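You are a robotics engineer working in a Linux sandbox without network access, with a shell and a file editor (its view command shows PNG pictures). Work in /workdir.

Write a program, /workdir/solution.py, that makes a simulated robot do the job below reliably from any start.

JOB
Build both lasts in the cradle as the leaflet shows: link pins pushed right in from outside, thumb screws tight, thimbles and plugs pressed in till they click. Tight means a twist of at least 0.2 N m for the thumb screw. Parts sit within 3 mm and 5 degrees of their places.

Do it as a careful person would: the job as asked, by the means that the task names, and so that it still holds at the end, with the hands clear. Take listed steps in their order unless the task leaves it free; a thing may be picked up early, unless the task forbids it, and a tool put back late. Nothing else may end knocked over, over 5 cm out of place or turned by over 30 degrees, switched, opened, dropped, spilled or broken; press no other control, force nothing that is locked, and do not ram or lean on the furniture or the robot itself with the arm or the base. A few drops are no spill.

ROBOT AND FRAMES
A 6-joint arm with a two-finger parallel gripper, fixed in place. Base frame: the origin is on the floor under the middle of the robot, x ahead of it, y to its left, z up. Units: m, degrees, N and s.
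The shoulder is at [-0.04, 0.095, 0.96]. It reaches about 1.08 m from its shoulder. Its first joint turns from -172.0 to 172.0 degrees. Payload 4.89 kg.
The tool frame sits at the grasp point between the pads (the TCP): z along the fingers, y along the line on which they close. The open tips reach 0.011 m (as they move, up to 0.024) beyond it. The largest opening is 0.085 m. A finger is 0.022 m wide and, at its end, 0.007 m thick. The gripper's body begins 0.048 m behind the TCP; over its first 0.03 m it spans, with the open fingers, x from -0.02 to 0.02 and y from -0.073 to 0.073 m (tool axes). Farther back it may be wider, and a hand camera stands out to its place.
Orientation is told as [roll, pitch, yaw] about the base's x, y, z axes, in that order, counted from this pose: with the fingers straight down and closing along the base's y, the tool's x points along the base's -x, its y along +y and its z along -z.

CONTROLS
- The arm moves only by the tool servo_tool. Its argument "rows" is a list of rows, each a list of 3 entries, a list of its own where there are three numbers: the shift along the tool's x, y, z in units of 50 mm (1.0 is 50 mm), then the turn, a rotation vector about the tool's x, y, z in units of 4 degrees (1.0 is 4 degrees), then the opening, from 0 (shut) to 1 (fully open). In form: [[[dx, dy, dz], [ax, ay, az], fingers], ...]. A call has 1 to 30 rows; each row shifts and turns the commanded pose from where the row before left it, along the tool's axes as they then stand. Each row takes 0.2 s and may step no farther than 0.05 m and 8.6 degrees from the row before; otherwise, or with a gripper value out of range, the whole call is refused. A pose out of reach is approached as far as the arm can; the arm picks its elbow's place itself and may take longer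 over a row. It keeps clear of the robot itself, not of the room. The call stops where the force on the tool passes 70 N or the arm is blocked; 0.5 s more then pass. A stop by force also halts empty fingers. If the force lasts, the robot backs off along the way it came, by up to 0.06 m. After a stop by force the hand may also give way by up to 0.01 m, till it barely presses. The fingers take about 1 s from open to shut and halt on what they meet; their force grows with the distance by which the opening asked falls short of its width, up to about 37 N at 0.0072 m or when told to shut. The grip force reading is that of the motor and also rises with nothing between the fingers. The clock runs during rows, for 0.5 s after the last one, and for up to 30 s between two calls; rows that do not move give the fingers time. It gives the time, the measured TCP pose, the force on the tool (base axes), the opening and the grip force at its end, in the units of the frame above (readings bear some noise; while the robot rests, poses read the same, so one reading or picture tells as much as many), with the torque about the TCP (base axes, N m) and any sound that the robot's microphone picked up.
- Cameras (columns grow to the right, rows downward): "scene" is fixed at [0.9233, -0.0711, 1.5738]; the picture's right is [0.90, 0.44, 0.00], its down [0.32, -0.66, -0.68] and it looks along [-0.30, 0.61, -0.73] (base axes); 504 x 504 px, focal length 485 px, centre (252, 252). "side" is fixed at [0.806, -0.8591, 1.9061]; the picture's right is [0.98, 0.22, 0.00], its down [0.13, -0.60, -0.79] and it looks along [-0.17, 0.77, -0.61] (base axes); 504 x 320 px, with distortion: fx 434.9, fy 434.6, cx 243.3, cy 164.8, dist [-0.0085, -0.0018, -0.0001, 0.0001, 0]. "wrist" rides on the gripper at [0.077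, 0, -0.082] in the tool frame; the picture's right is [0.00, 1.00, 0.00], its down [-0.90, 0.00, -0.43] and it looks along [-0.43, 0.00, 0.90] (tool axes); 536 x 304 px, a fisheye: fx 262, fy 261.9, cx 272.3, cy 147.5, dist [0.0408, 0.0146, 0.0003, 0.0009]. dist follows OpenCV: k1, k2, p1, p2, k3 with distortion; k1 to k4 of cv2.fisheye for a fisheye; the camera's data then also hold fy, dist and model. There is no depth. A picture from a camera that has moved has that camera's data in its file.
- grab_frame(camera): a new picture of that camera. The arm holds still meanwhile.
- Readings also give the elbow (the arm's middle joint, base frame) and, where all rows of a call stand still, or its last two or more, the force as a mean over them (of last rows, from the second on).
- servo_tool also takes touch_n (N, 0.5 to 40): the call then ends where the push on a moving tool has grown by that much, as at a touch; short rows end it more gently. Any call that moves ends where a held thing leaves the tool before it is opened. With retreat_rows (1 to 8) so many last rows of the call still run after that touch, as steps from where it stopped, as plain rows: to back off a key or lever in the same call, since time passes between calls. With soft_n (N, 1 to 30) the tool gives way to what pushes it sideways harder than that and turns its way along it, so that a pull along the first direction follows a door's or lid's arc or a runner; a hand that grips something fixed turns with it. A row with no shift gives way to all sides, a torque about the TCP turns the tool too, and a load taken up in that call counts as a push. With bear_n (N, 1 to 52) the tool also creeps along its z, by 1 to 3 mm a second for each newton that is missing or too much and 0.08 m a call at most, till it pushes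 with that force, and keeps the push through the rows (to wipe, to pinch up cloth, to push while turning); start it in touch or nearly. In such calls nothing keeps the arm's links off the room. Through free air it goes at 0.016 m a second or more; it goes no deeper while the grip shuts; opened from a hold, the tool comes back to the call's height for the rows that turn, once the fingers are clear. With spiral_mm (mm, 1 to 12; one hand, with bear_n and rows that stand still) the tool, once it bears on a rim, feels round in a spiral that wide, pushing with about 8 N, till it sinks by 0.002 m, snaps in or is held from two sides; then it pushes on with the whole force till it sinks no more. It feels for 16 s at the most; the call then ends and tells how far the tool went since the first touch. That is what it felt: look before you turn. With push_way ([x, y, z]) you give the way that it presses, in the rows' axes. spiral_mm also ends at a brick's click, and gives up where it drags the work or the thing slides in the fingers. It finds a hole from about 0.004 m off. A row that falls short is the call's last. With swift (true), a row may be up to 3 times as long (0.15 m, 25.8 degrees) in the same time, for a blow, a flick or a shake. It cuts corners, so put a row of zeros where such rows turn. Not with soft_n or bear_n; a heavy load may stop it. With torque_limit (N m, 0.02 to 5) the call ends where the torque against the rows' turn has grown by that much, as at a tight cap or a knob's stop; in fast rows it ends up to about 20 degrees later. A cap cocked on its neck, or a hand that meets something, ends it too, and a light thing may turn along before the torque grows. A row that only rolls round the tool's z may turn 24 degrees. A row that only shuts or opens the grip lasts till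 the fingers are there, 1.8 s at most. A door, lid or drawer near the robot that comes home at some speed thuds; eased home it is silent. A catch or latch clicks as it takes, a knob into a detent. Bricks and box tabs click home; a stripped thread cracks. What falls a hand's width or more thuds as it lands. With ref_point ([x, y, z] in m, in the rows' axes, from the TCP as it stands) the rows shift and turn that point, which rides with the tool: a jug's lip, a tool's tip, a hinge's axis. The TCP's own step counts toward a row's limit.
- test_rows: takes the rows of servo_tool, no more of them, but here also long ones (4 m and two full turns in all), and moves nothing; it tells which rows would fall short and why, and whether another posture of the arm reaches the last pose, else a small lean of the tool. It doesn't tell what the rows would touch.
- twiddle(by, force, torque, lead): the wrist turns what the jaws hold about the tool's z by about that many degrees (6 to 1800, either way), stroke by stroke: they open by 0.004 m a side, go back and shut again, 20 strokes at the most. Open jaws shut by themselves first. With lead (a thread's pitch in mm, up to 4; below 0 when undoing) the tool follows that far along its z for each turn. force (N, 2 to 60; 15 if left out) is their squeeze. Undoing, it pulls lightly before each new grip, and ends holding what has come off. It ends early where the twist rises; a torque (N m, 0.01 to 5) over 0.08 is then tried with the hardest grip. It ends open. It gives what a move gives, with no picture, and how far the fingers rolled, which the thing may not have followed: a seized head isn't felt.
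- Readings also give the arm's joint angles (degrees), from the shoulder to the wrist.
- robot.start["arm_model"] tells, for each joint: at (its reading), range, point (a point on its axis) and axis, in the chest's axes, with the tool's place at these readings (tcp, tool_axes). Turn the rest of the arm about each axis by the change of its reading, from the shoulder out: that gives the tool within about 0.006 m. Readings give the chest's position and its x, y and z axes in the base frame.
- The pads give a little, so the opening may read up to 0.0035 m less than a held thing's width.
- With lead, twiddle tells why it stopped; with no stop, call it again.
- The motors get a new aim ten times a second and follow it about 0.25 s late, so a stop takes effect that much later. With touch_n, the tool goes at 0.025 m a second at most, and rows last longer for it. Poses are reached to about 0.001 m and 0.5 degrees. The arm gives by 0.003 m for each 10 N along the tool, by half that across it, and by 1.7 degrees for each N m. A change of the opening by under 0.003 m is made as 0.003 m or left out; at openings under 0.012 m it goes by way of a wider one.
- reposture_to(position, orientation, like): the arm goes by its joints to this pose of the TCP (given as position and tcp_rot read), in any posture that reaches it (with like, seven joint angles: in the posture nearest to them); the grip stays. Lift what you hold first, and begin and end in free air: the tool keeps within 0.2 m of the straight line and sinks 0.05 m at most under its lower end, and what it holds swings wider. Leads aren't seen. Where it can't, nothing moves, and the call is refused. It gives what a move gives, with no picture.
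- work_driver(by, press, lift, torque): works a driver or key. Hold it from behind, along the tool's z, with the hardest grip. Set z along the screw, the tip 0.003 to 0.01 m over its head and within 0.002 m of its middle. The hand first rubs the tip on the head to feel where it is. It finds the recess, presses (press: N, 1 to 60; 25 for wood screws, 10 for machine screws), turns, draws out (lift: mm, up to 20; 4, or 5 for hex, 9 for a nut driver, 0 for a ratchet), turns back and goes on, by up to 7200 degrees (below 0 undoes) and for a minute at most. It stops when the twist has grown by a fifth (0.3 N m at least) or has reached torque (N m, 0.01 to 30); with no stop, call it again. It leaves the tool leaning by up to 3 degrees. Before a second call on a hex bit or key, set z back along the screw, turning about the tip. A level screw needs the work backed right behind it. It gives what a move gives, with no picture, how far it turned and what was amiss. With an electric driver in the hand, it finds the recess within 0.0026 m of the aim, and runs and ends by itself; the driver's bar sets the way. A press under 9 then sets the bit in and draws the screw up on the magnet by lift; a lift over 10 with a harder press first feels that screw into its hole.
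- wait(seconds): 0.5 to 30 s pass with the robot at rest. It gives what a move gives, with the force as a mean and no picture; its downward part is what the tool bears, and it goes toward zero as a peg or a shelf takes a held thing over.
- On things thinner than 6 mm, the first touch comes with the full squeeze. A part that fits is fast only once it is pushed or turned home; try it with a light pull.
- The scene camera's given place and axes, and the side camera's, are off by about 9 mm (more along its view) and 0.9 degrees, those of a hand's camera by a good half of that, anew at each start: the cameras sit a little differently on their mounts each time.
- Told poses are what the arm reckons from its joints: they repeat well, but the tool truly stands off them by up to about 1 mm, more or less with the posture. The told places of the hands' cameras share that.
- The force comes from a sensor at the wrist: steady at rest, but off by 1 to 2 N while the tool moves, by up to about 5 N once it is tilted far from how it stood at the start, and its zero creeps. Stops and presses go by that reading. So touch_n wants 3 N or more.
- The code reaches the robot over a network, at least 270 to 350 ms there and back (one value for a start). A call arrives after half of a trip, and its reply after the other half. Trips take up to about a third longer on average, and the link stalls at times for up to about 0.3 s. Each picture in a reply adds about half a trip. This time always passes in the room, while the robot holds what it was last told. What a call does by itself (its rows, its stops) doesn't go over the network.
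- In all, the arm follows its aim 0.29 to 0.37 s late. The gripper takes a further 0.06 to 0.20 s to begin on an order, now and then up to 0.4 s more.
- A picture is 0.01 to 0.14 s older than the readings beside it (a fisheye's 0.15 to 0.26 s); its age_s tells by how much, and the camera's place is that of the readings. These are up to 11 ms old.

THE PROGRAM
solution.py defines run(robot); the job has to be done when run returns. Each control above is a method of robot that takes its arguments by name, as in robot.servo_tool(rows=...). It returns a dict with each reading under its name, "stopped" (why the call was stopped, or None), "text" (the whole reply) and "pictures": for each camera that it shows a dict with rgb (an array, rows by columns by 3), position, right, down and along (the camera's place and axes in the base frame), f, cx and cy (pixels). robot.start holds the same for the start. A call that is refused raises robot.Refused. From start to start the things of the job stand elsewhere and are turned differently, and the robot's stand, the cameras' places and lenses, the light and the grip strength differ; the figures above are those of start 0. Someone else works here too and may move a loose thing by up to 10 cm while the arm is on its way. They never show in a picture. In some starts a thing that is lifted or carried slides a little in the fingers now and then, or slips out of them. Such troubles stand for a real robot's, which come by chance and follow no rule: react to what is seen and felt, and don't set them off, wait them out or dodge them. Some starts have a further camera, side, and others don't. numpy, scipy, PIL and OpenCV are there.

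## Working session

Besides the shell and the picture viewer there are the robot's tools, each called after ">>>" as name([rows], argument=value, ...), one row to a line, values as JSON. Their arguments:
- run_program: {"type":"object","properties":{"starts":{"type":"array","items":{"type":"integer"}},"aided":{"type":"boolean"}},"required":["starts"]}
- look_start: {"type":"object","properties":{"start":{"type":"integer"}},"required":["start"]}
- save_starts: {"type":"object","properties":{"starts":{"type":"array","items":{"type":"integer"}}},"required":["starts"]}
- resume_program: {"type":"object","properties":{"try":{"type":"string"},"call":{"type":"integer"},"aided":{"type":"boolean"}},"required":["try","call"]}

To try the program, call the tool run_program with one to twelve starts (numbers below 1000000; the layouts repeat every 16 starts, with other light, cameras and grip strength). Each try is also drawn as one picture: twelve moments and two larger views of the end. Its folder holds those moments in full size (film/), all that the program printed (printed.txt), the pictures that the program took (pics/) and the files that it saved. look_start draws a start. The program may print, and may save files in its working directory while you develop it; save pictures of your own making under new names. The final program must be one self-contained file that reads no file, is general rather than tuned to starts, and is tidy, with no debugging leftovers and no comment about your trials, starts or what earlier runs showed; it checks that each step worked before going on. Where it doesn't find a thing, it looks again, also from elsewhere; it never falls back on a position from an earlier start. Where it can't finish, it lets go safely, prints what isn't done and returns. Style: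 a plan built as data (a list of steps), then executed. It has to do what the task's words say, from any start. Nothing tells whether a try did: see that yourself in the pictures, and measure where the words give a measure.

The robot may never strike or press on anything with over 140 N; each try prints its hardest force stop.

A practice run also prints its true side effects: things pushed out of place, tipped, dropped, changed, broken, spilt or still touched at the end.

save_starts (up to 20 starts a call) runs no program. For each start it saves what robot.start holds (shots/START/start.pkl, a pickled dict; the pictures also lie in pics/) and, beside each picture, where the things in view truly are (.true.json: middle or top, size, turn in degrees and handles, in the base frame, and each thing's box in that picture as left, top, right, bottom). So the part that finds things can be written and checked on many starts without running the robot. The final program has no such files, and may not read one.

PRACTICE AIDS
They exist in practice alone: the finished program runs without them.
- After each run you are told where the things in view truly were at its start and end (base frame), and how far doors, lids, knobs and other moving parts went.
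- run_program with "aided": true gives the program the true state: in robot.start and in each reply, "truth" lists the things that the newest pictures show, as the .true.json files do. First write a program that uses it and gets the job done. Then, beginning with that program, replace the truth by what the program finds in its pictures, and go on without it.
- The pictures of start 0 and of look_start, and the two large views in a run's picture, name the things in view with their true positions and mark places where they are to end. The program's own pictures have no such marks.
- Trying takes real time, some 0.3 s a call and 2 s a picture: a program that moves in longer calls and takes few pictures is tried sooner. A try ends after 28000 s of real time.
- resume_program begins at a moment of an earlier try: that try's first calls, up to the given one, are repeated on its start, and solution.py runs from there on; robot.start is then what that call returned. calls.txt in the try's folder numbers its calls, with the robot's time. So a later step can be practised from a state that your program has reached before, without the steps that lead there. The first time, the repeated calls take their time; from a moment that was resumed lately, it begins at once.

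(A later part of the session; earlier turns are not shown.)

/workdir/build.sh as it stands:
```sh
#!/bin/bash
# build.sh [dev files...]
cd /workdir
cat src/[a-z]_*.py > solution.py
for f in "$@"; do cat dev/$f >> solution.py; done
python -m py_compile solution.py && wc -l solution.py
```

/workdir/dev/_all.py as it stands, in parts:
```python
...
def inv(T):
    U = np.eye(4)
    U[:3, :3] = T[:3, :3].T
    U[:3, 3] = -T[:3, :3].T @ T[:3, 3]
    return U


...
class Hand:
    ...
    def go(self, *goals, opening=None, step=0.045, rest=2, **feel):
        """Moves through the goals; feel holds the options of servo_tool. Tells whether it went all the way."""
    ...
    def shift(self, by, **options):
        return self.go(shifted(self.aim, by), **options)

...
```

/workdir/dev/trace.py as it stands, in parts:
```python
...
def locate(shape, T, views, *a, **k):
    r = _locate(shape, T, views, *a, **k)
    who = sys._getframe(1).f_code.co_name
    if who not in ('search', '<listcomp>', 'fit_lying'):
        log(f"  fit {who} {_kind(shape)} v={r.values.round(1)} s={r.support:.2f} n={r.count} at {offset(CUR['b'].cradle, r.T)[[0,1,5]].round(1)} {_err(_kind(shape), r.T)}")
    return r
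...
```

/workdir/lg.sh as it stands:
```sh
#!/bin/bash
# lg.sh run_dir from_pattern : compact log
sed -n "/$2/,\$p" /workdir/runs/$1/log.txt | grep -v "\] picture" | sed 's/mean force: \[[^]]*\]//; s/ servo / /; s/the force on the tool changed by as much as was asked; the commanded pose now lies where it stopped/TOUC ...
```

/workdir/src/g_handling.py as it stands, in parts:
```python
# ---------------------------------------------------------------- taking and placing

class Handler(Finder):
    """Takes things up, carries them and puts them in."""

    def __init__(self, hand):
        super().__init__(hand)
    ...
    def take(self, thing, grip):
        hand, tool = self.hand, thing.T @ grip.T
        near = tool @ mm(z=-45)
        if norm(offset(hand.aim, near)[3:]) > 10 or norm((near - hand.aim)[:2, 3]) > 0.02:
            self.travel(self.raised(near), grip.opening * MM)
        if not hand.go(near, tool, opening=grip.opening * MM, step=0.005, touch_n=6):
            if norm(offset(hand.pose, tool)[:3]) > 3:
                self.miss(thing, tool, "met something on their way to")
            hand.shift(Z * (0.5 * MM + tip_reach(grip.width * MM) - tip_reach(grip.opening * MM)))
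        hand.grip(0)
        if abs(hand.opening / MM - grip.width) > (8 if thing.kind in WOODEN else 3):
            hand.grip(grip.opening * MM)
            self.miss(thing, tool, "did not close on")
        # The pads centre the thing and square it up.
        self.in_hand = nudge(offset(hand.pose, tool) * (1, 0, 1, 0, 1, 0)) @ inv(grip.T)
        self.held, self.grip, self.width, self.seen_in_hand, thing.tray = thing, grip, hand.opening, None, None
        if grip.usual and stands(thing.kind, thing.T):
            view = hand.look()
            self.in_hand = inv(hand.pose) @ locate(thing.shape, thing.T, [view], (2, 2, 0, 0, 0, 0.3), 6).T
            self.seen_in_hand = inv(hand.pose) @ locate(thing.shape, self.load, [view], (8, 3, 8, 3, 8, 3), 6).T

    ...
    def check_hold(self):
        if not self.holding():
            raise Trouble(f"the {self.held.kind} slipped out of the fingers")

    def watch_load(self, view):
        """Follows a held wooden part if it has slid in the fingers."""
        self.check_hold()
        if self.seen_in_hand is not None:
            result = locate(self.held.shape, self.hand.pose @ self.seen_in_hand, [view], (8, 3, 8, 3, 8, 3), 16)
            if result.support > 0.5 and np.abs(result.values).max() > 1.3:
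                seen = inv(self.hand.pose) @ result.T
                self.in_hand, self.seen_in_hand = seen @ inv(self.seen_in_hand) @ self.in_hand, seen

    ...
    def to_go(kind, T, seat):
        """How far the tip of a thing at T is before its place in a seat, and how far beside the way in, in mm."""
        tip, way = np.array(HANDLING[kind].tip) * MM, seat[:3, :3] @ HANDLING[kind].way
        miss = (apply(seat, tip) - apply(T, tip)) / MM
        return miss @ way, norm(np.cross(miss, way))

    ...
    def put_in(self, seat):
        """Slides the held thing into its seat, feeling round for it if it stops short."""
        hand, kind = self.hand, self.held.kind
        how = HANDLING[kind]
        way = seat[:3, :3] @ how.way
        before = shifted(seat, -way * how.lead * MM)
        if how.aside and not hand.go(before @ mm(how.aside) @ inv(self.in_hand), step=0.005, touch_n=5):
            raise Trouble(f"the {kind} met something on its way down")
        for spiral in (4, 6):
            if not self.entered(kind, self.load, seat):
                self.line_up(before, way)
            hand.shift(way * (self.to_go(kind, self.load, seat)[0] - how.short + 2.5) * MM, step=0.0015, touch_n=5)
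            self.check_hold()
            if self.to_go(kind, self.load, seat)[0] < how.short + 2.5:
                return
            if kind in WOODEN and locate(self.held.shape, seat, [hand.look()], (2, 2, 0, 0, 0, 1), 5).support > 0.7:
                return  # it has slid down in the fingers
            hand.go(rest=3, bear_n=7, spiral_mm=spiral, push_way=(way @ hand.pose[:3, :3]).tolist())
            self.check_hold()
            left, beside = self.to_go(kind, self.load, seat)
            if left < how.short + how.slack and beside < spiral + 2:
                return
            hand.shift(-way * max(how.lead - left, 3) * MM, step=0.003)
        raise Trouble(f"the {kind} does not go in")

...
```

```bash
cd /workdir && for d in runs/029_* runs/030_*; do awk -v d=$(basename $d) '/== STEP/ {st=$3} /spiral_mm/ {n=split($0,a," / "); match($0,/spiral_mm.: [0-9]/); printf "%s step %s sp%s %s | %s\n", d, st, substr($0,RSTART+RLENGTH-1,1), a[2], substr(a[3],1,60)}' $d/log.txt; done | sed 's/the tool went since the first touch//' | sort -k3,3n | cut -c1-150
```

```text
030_start38 step 4 sp4 : [0.0005, -0.0003, -0.012] | stopped in row 3: it sank and bears again, or is held from t
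030_start38 step 5 sp4 : [-0.0014, 0.0013, -0.003] | stopped in row 3: it sank and bears again, or is held from t
030_start38 step 5 sp4 : [-0.002, 0.0, -0.0022] | stopped in row 3: it sank and bears again, or is held from t
030_start38 step 5 sp6 : [-0.0023, 0.0021, -0.0003] | 
030_start24 step 6 sp4 : [0.0003, 0.0003, -0.0279] | stopped in row 3: it sank and bears again, or is held from t
030_start27 step 6 sp4 : [-0.0009, 0.0008, -0.0279] | stopped in row 3: it sank and bears again, or is held from t
030_start28 step 6 sp4 : [-0.0019, 0.0004, -0.028] | stopped in row 3: it sank and bears again, or is held from t
030_start38 step 6 sp4 : [-0.0003, 0.0005, -0.028] | stopped in row 3: it sank and bears again, or is held from t
029_start20 step 7 sp4 : [-0.0013, 0.0013, -0.028] | stopped in row 3: it sank and bears again, or is held from t
029_start21 step 7 sp4 : [-0.0008, 0.0009, -0.0278] | stopped in row 3: it sank and bears again, or is held from t
029_start22 step 7 sp4 : [-0.0012, 0.0009, -0.028] | stopped in row 3: it sank and bears again, or is held from t
030_start16 step 7 sp4 : [-0.0012, 0.0008, -0.028] | stopped in row 3: it sank and bears again, or is held from t
030_start32 step 7 sp4 : [-0.0002, 0.0008, -0.0279] | stopped in row 3: it sank and bears again, or is held from t
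030_start38 step 7 sp4 : [-0.0008, 0.0011, -0.0279] | stopped in row 3: it sank and bears again, or is held from t
029_start18 step 8 sp4 : [0.0047, -0.0017, 0.01] | 
029_start18 step 8 sp6 : [0.0356, -0.0317, 0.0016] | stopped in row 3: it sank and bears again, or is held from t
030_start26 step 9 sp4 : [-0.0323, 0.0362, 0.0016] | stopped in row 3: it sank and bears again, or is held from t
030_start28 step 9 sp4 : [0.0003, 0.0056, 0.0068] | 
030_start28 step 9 sp6 : [-0.0184, 0.0204, 0.0069] | stopped in row 3: it sank and bears again, or is held from t
030_start32 step 9 sp4 : [-0.033, 0.034, 0.0022] | stopped in row 3: it sank and bears again, or is held from t
030_start24 step 10 sp4 : [0.0332, -0.0336, 0.002] | stopped in row 3: it sank and bears again, or is held from t
030_start25 step 10 sp4 : [0.0335, -0.0333, 0.0022] | stopped in row 3: it sank and bears again, or is held from t
030_start16 step 12 sp4 : [0.0002, -0.0033, -0.016] | stopped in row 3: it sank and bears again, or is held from t
029_start18 step 13 sp4 : [0.0019, 0.0007, 0.0001] | 
029_start20 step 13 sp4 : [0.0029, 0.0029, -0.003] | 
029_start21 step 13 sp4 : [0.0005, -0.001, -0.016] | stopped in row 3: it sank and bears again, or is held from t
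030_start24 step 13 sp4 : [0.0001, -0.0011, -0.016] | stopped in row 3: it sank and bears again, or is held from t
030_start25 step 13 sp4 : [0.0017, -0.0008, -0.016] | stopped in row 3: it sank and bears again, or is held from t
029_start23 step 14 sp4 : [-0.0014, -0.0043, -0.0161] | stopped in row 3: it sank and bears again, or is held from t
030_start32 step 14 sp4 : [-0.0011, -0.0002, -0.017] | stopped in row 3: it sank and bears again, or is held from t
030_start34 step 15 sp4 : [0.001, 0.0021, -0.0171] | stopped in row 3: it sank and bears again, or is held from t
029_start18 step 17 sp4 : [0.001, -0.0048, 0.0] | 
029_start20 step 17 sp4 : [-0.0004, -0.0006, -0.0074] | stopped in row 3: it sank and bears again, or is held from t
029_start22 step 17 sp4 : [0.0023, -0.0037, 0.0001] | 
030_start16 step 17 sp4 : [-0.0005, 0.0001, -0.0073] | stopped in row 3: it sank and bears again, or is held from t
030_start25 step 17 sp4 : [0.0005, -0.003, 0.0001] | 
030_start26 step 17 sp4 : [-0.0028, 0.0019, 0.0002] | stopped in row 3: it sank and bears again, or is held from t
030_start29 step 17 sp4 : [0.0022, -0.0039, -0.0001] | 
030_start31 step 17 sp4 : [0.0004, -0.0002, -0.0074] | stopped in row 3: it sank and bears again, or is held from t
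030_start38 step 17 sp4 : [0.0036, 0.0027, 0.0002] | stopped in row 3: it sank and bears again, or is held from t
029_start19 step 19 sp4 : [-0.0002, -0.0003, -0.0252] | stopped in row 3: it sank and bears again, or is held from t
030_start38 step 19 sp4 : [0.0016, -0.0013, 0.0001] | 
```

```bash
cd /workdir && sed -n 1,75p src/f_grips.py
```

```text
# ---------------------------------------------------------------- grips

@dataclass(frozen=True)
class Handling:
    """How a kind of thing is held and brought to its seat, in mm."""
    hold: tuple           # x and z of the finger tips in the thing's frame, for building it in
    width: float          # between the pads, there
    opening: float        # of the fingers on their way in and out
    pinches: tuple        # further places to hold it by, as (point, closing direction, width)
    rests: tuple          # groups of attitudes in which it stays on the bench, the handiest first
    tip: tuple            # the point that has to find its place
    lead: float           # how far before its seat the thing may first touch
    aside: float = 0      # how far it keeps along x from its neighbour until then
    short: float = 0      # how far before its seat it is let go
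    slack: float = 6      # how much earlier it may get there if it has slid in the fingers
    way: tuple = (0, 0, -1)


PIN_SLOPE = 5.06  # of a pin that lies on its head and its tip
UPRIGHT, ON_REAR, ON_FRONT, SLOPING = [frame()], [frame(pitch=-90)], [frame(pitch=90)], [frame(pitch=PIN_SLOPE)]
ON_SIDE, ON_FACE = [frame(roll=-97), frame(roll=97)], [frame(roll=90), frame(roll=-90)]
LYING = [mm(z=4, pitch=pitch) for pitch in (-90, 90)]  # a round thing is let go a little over the bench
FOREPART_HANDLING = Handling(
    hold=(66, 4), width=82, opening=85, rests=(UPRIGHT, ON_REAR, ON_SIDE), tip=(70, 0, 0), lead=24,
    pinches=(((66, 0, 13), Y, 82), ((104, 0, 18), Y, 77), ((13, 0, 20), Y, 55),
             ((38, 16, 25), Z, 50), ((38, -16, 25), Z, 50)))
HANDLING = {
    "left forepart": FOREPART_HANDLING,
    "right forepart": FOREPART_HANDLING,
    "heel part": Handling(
        hold=(-55, 31), width=54, opening=72, rests=(UPRIGHT, ON_FRONT, ON_SIDE), tip=(-50, 0, 0), lead=24, aside=-2.5,
        pinches=(((-52, 0, 36), Y, 55), ((-16, 0, 30), Y, 53), ((-19, 14, 25), Z, 50), ((-19, -14, 25), Z, 50))),
    "cone block": Handling(
        hold=(38, 8), width=41, opening=62, rests=(UPRIGHT, ON_REAR, ON_SIDE), tip=(40, 0, 0), lead=21, aside=2.5,
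        pinches=(((38, 0, 17), Y, 41), ((14, 0, 17), Y, 44), ((62, 0, 14), Y, 45),
                 ((30, 5, 22), Z, 45), ((30, -5, 22), Z, 45))),
    "link plate": Handling(
        hold=(0, -14), width=6, opening=20, rests=(UPRIGHT, ON_FACE), tip=(0, 0, -44), lead=32,
        pinches=(((0, 0, -22), X, 58), ((0, 0, -22), Z, 44), ((0, 0, -8), Y, 6), ((0, 0, -36), Y, 6),
                 ((20, 0, -22), Y, 6), ((-20, 0, -22), Y, 6))),
    "link pin": Handling(
        hold=(-1.5, -8), width=13.5, opening=24, rests=(SLOPING,), tip=(61, 0, 0), lead=52, slack=3, way=(1, 0, 0),
        pinches=(((6.5, 0, 0), Y, 13.5), ((30, 0, 0), Y, 5.5), ((30.5, 0, 0), X, 61))),
    "thumb screw": Handling(
        hold=(0, -10), width=26, opening=40, rests=(LYING,), tip=(0, 0, -57), lead=25, short=5.5,
        pinches=(((0, 0, -6.5), Y, 26), ((0, 0, -24), Y, 14), ((0, 0, -28.5), Z, 57))),
    "thimble": Handling(
        hold=(0, -9), width=21, opening=35, rests=(UPRIGHT, LYING), tip=(0, 0, -36), lead=34, short=7,
        pinches=(((0, 0, -3), Y, 21), ((0, 0, -20), Y, 13.6), ((0, 0, -18), Z, 36))),
    "plug": Handling(
        hold=(0, -6), width=16, opening=30, rests=(UPRIGHT, LYING), tip=(0, 0, -22), lead=15, short=4, slack=4,
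        pinches=(((0, 0, -7), Y, 16), ((0, 0, -11), Z, 22))),
}
STEEPEST = 62  # the most that the tool leans


@dataclass(frozen=True, eq=False)
class Grip:
    T: np.ndarray    # the tool's frame in the thing's
    width: float
    opening: float
    cost: float
    usual: bool = False
    builds: bool = False
    swivel: np.ndarray = None  # how the closing pads turn a part that stands askew between them

    def lowest(self, T):
        """The height of the hand's lowest corner with the thing at T."""
        return apply(T @ self.T, hand_boxes(self.width, self.opening)[1])[..., 2].min()

    def fouls(self, shape):
        """Whether the thing is in the way of the hand that is to hold it."""
        before, after = (apply(inv(T), shape.skin) / MM
                         for T in (self.T if self.swivel is None else self.swivel @ self.T, self.T))
        return not self.usual and (within(before, hand_boxes(self.opening)[0], 1)
```

```bash
cd /workdir && cat dev/cfg.py; cat /tmp/ed.py; python - <<'EOF'
exec(open('/tmp/ed.py').read()) if False else None
import re
p='/workdir/src/g_handling.py'; s=open(p).read()
old=s[s.index("            hand.go(rest=3, bear_n=7, spiral_mm"):s.index("            hand.shift(-way * max(how.lead - left, 3)")]
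new='''            for feel in ({}, {"spiral_mm": spiral}):  # a steady push may do
                hand.go(rest=3, bear_n=7, push_way=(way @ hand.pose[:3, :3]).tolist(), **feel)
                self.check_hold()
                left, beside = self.to_go(kind, self.load, seat)
                if left < how.short + how.slack and beside < spiral + 2:
                    return
'''
s=s.replace(old,new)
old=s[s.index("            result = locate(self.held.shape, self.hand.pose @ self.seen_in_hand"):s.index("                seen = inv(self.hand.pose) @ result.T")]
new='''            unmoved = locate(self.held.shape, self.load, [view], (0.2,) * 6, 2)
            result = locate(self.held.shape, self.hand.pose @ self.seen_in_hand, [view], IN_FINGERS, 16)
            if result.support > max(0.5, unmoved.support + 0.28):
'''
s=s.replace(old,new)
s=s.replace("[view], (8, 3, 8, 3, 8, 3), 6).T","[view], IN_FINGERS, 3).T")
s=s.replace('''taking and placing

class''','''taking and placing

IN_FINGERS = (8, 3, 8, 3, 8, 3)  # how far a held part may shift and turn, in mm and degrees


class''')
open(p,'w').write(s)
EOF
git diff --stat 2>/dev/null | tail -1; sed -n 1,12p src/g_handling.py; grep -n "IN_FINGERS" src/*.py
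echo "RESUME=('030_start28',158); STOP=10" > dev/cfg.py; ./build.sh spy.py trace.py cfg.py
```

```text
import glob
S={f:open(f).read() for f in sorted(glob.glob('/workdir/src/*.py'))}
def rep(old,new):
    hits=[f for f in S if old in S[f]]
    assert len(hits)==1 and S[hits[0]].count(old)==1,(hits,old)
    S[hits[0]]=S[hits[0]].replace(old,new)
def between(a,b):
    f=[f for f in S if a in S[f]][0]; s=S[f]; i=s.index(a); return s[i:s.index(b,i)]
def save():
    for f,s in S.items(): open(f,'w').write(s)
# ---------------------------------------------------------------- taking and placing

IN_FINGERS = (8, 3, 8, 3, 8, 3)  # how far a held part may shift and turn, in mm and degrees


class Handler(Finder):
    """Takes things up, carries them and puts them in."""

    def __init__(self, hand):
        super().__init__(hand)
        self.grip, self.width, self.seen_in_hand = None, None, None

src/g_handling.py:3:IN_FINGERS = (8, 3, 8, 3, 8, 3)  # how far a held part may shift and turn, in mm and degrees
src/g_handling.py:73:            self.seen_in_hand = inv(hand.pose) @ locate(thing.shape, self.load, [view], IN_FINGERS, 3).T
src/g_handling.py:87:            result = locate(self.held.shape, self.hand.pose @ self.seen_in_hand, [view], IN_FINGERS, 16)
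2032 solution.py
```

>>> resume_program(try="030_start28", call=158, aided=true)

```text
start 28: the program ran to its end; ended at 473 s after 22 calls; force stops 0; side effects: none; picture: runs/031_start28/film.png
truly, at the start (base frame, m): left forepart middle [0.317, 0.45, 0.768], turned -41.0 degrees; heel part middle [0.367, 0.645, 0.787], turned 42.0 degrees; cone block middle [0.313, 0.856, 0.763], turned 42.0 degrees; link plate middle [0.192, 0.705, 0.772], turned 48.0 degrees; link pin middle [0.115, 0.765, 0.774], turned -42.0 degrees; link pin middle [0.149, 0.734, 0.774], turned -42.0 degrees; right forepart middle [0.696, 0.443, 0.768], turned 53.0 degrees; heel part middle [0.509, 0.292, 0.787], turned 41.0 degrees; cone block middle [0.781, 0.352, 0.763], turned 83.0 degrees; link plate middle [0.743, 0.122, 0.772], turned 55.0 degrees; link pin middle [0.66, 0.172, 0.774], turned -35.0 degrees; link pin middle [0.698, 0.145, 0.774], turned -35.0 degrees; thumb screw middle [0.172, 0.824, 0.774], turned -42.0 degrees; steel thimble middle [0.207, 0.793, 0.764], turned -42.0 degrees; size plug middle [0.24, 0.762, 0.763], turned -42.0 degrees; thumb screw middle [0.709, 0.238, 0.774], turned -35.0 degrees
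truly, at the end (base frame, m): left forepart middle [0.492, 0.611, 0.776], turned 45.0 degrees; heel part middle [0.404, 0.524, 0.795], turned 45.0 degrees; cone block middle [0.313, 0.856, 0.763], turned 42.0 degrees; link plate middle [0.438, 0.558, 0.792], turned 44.0 degrees; link pin middle [0.443, 0.579, 0.783], turned -134.0 degrees; link pin middle [0.15, 0.734, 0.774], turned -42.0 degrees; right forepart middle [0.576, 0.528, 0.776], turned 45.0 degrees; heel part middle [0.489, 0.44, 0.795], turned 46.0 degrees; cone block middle [0.781, 0.352, 0.763], turned 83.0 degrees; link plate middle [0.523, 0.474, 0.792], turned 45.0 degrees; link pin middle [0.66, 0.172, 0.774], turned -35.0 degrees; link pin middle [0.544, 0.478, 0.783], turned 44.0 degrees; thumb screw middle [0.172, 0.824, 0.774], turned -42.0 degrees; steel thimble middle [0.207, 0.793, 0.764], turned -42.0 degrees; size plug middle [0.24, 0.762, 0.763], turned -42.0 degrees; thumb screw middle [0.709, 0.238, 0.774], turned -35.0 degrees
```

```bash
cd /workdir && ./lg.sh 031_start28 "STEP 9" 260
```

```text
== STEP 9 [158] push in the right front pin
 [159] 413s 20 p=[680.1,119.2,890.5] r=[0.1,0.1,54.7] F=[0.2,0.4,-0.1] o=24.0 g=0.0 
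 fit inspect tray v=[-0.3 0.1 0. 0. 0. 0.2] s=0.96 n=104 at [ -98.3 -410.9 10.2] 
 TAKE link pin at [-135,-416,26] w=13.5 cost=-100 lean=0 err [ 0.5 -0.3 -0.1] 90.0 tilt 90
 [161] 419s 23 {'touch_n': 6} p=[679.9,119.5,790.2] r=[0.1,0.1,55.1] F=[-0.2,0.1,0.3] o=24.0 g=0.1 
 [162] 421s 1 p=[679.9,119.5,790.2] r=[0.1,0.1,55.1] F=[-0.2,0.2,0.0] o=13.2 g=29.1 
 [163] 428s 30 p=[607.3,415.2,799.7] r=[-0.1,0.2,135.0] F=[0.4,0.0,-0.4] o=13.2 g=28.8 
 HELD link pin [164] truth-belief in tool [-0.2 -0.3 1.4] tilt 88
 [165] 430s 3 p=[603.0,419.7,799.6] r=[-0.1,0.2,135.0] F=[0.2,-0.4,-0.3] o=13.2 g=28.4 
 lined [ 0.3 -0.3 0.1 -0.1 0.1 -0.2]
 [166] 432s 30 {'touch_n': 5} p=[598.1,424.3,799.8] r=[-0.1,0.2,135.0] F=[0.3,0.1,-0.4] o=13.2 g=29.0 row 8: TOUCH2
 [167] 434s 3 {'bear_n': 7,'push_way': [-1.0,0.0,-0.0]} p=[597.8,424.7,800.1] r=[0.0,0.5,135.0] F=[4.8,-6.1,0.1] o=13.2 g=28.9 
 [168] 441s 3 {'bear_n': 7,'push_way': [-1.0,0.0,-0.01],'spiral_mm': 4} p=[565.2,457.5,801.1] r=[-0.6,-1.8,133.0] F=[0.5,-1.5,-0.3] o=13.2 g=29.0 / the tool went since the first touch: [-0.0322,0.0327,0.0011] / row 3: it sank and bears again,or is held from tw
 letgo link pin [ 2.3 -0.5 1.8 -0.6 -1.9 -2.2] at [-9,-71,35]
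 [169] 443s 1 p=[565.2,457.4,801.1] r=[-0.6,-1.9,133.0] F=[0.1,-0.2,-0.2] o=24.0 g=0.0 
 [170] 445s 6 p=[565.7,455.7,894.5] r=[-0.6,-1.9,133.0] F=[0.3,0.0,-0.4] o=24.0 g=0.0 
 [171] 451s 20 p=[546.2,496.1,867.2] r=[-0.1,14.9,44.8] F=[0.3,0.6,0.0] o=59.9 g=0.1 
 fit measure right forepart v=[ 1.3 1. 0. 0. 0. -1.7] s=0.84 n=184 at [-25.6 -57.5 -1.4] err [-0.4 -0.7 0.6] -0.5 tilt 0
 fit measure heel part v=[-0.5 0.6 0. 0. 0. 0.8] s=0.88 n=156 at [-27.7 -58.7 0.9] err [ 0.8 -0.3 0.6] -0.2 tilt 0
 [173] 454s 9 p=[537.1,476.6,832.5] r=[0.1,0.2,44.9] F=[0.4,0.0,-0.3] o=84.0 g=0.0 
 [174] 458s 14 {'touch_n': 5} p=[537.5,476.5,797.3] r=[0.1,0.2,44.9] F=[0.4,0.0,0.2] o=84.0 g=0.0 
 [175] 464s 1 p=[537.0,476.9,797.8] r=[-0.2,0.2,44.7] F=[-0.7,-1.3,0.6] o=68.3 g=10.7 
 [176] 466s 6 {'touch_n': 10} p=[536.0,475.5,797.9] r=[-0.1,0.1,44.9] F=[1.3,1.6,-0.4] o=68.3 g=10.6 
 [177] 468s 1 p=[536.0,475.4,797.9] r=[-0.1,0.1,44.9] F=[0.4,0.0,-0.2] o=84.0 g=0.0 
 [178] 471s 10 p=[546.4,495.7,867.1] r=[-0.2,15.1,44.9] F=[0.1,1.0,0.0] o=59.9 g=0.0 
 fit measure right forepart v=[-1.1 -0.8 0. 0. 0. 1.5] s=0.83 n=190 at [-26.8 -60.1 0.1] err [-0.8 -0.7 0.6] -0.0 tilt 0
 fit measure heel part v=[-0.1 -0.3 0. 0. 0. -0.3] s=0.84 n=148 at [-27.8 -59.3 0.6] err [ 0.7 -0.6 0.6] -0.5 tilt 0
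 [180] 473s 3 p=[546.3,495.8,896.3] r=[-0.2,15.1,44.9] F=[0.3,0.8,-0.9] o=59.9 g=0.0 
```

```bash
cd /workdir && : > dev/cfg.py; ./build.sh spy.py trace.py cfg.py
```

```text
2031 solution.py
```

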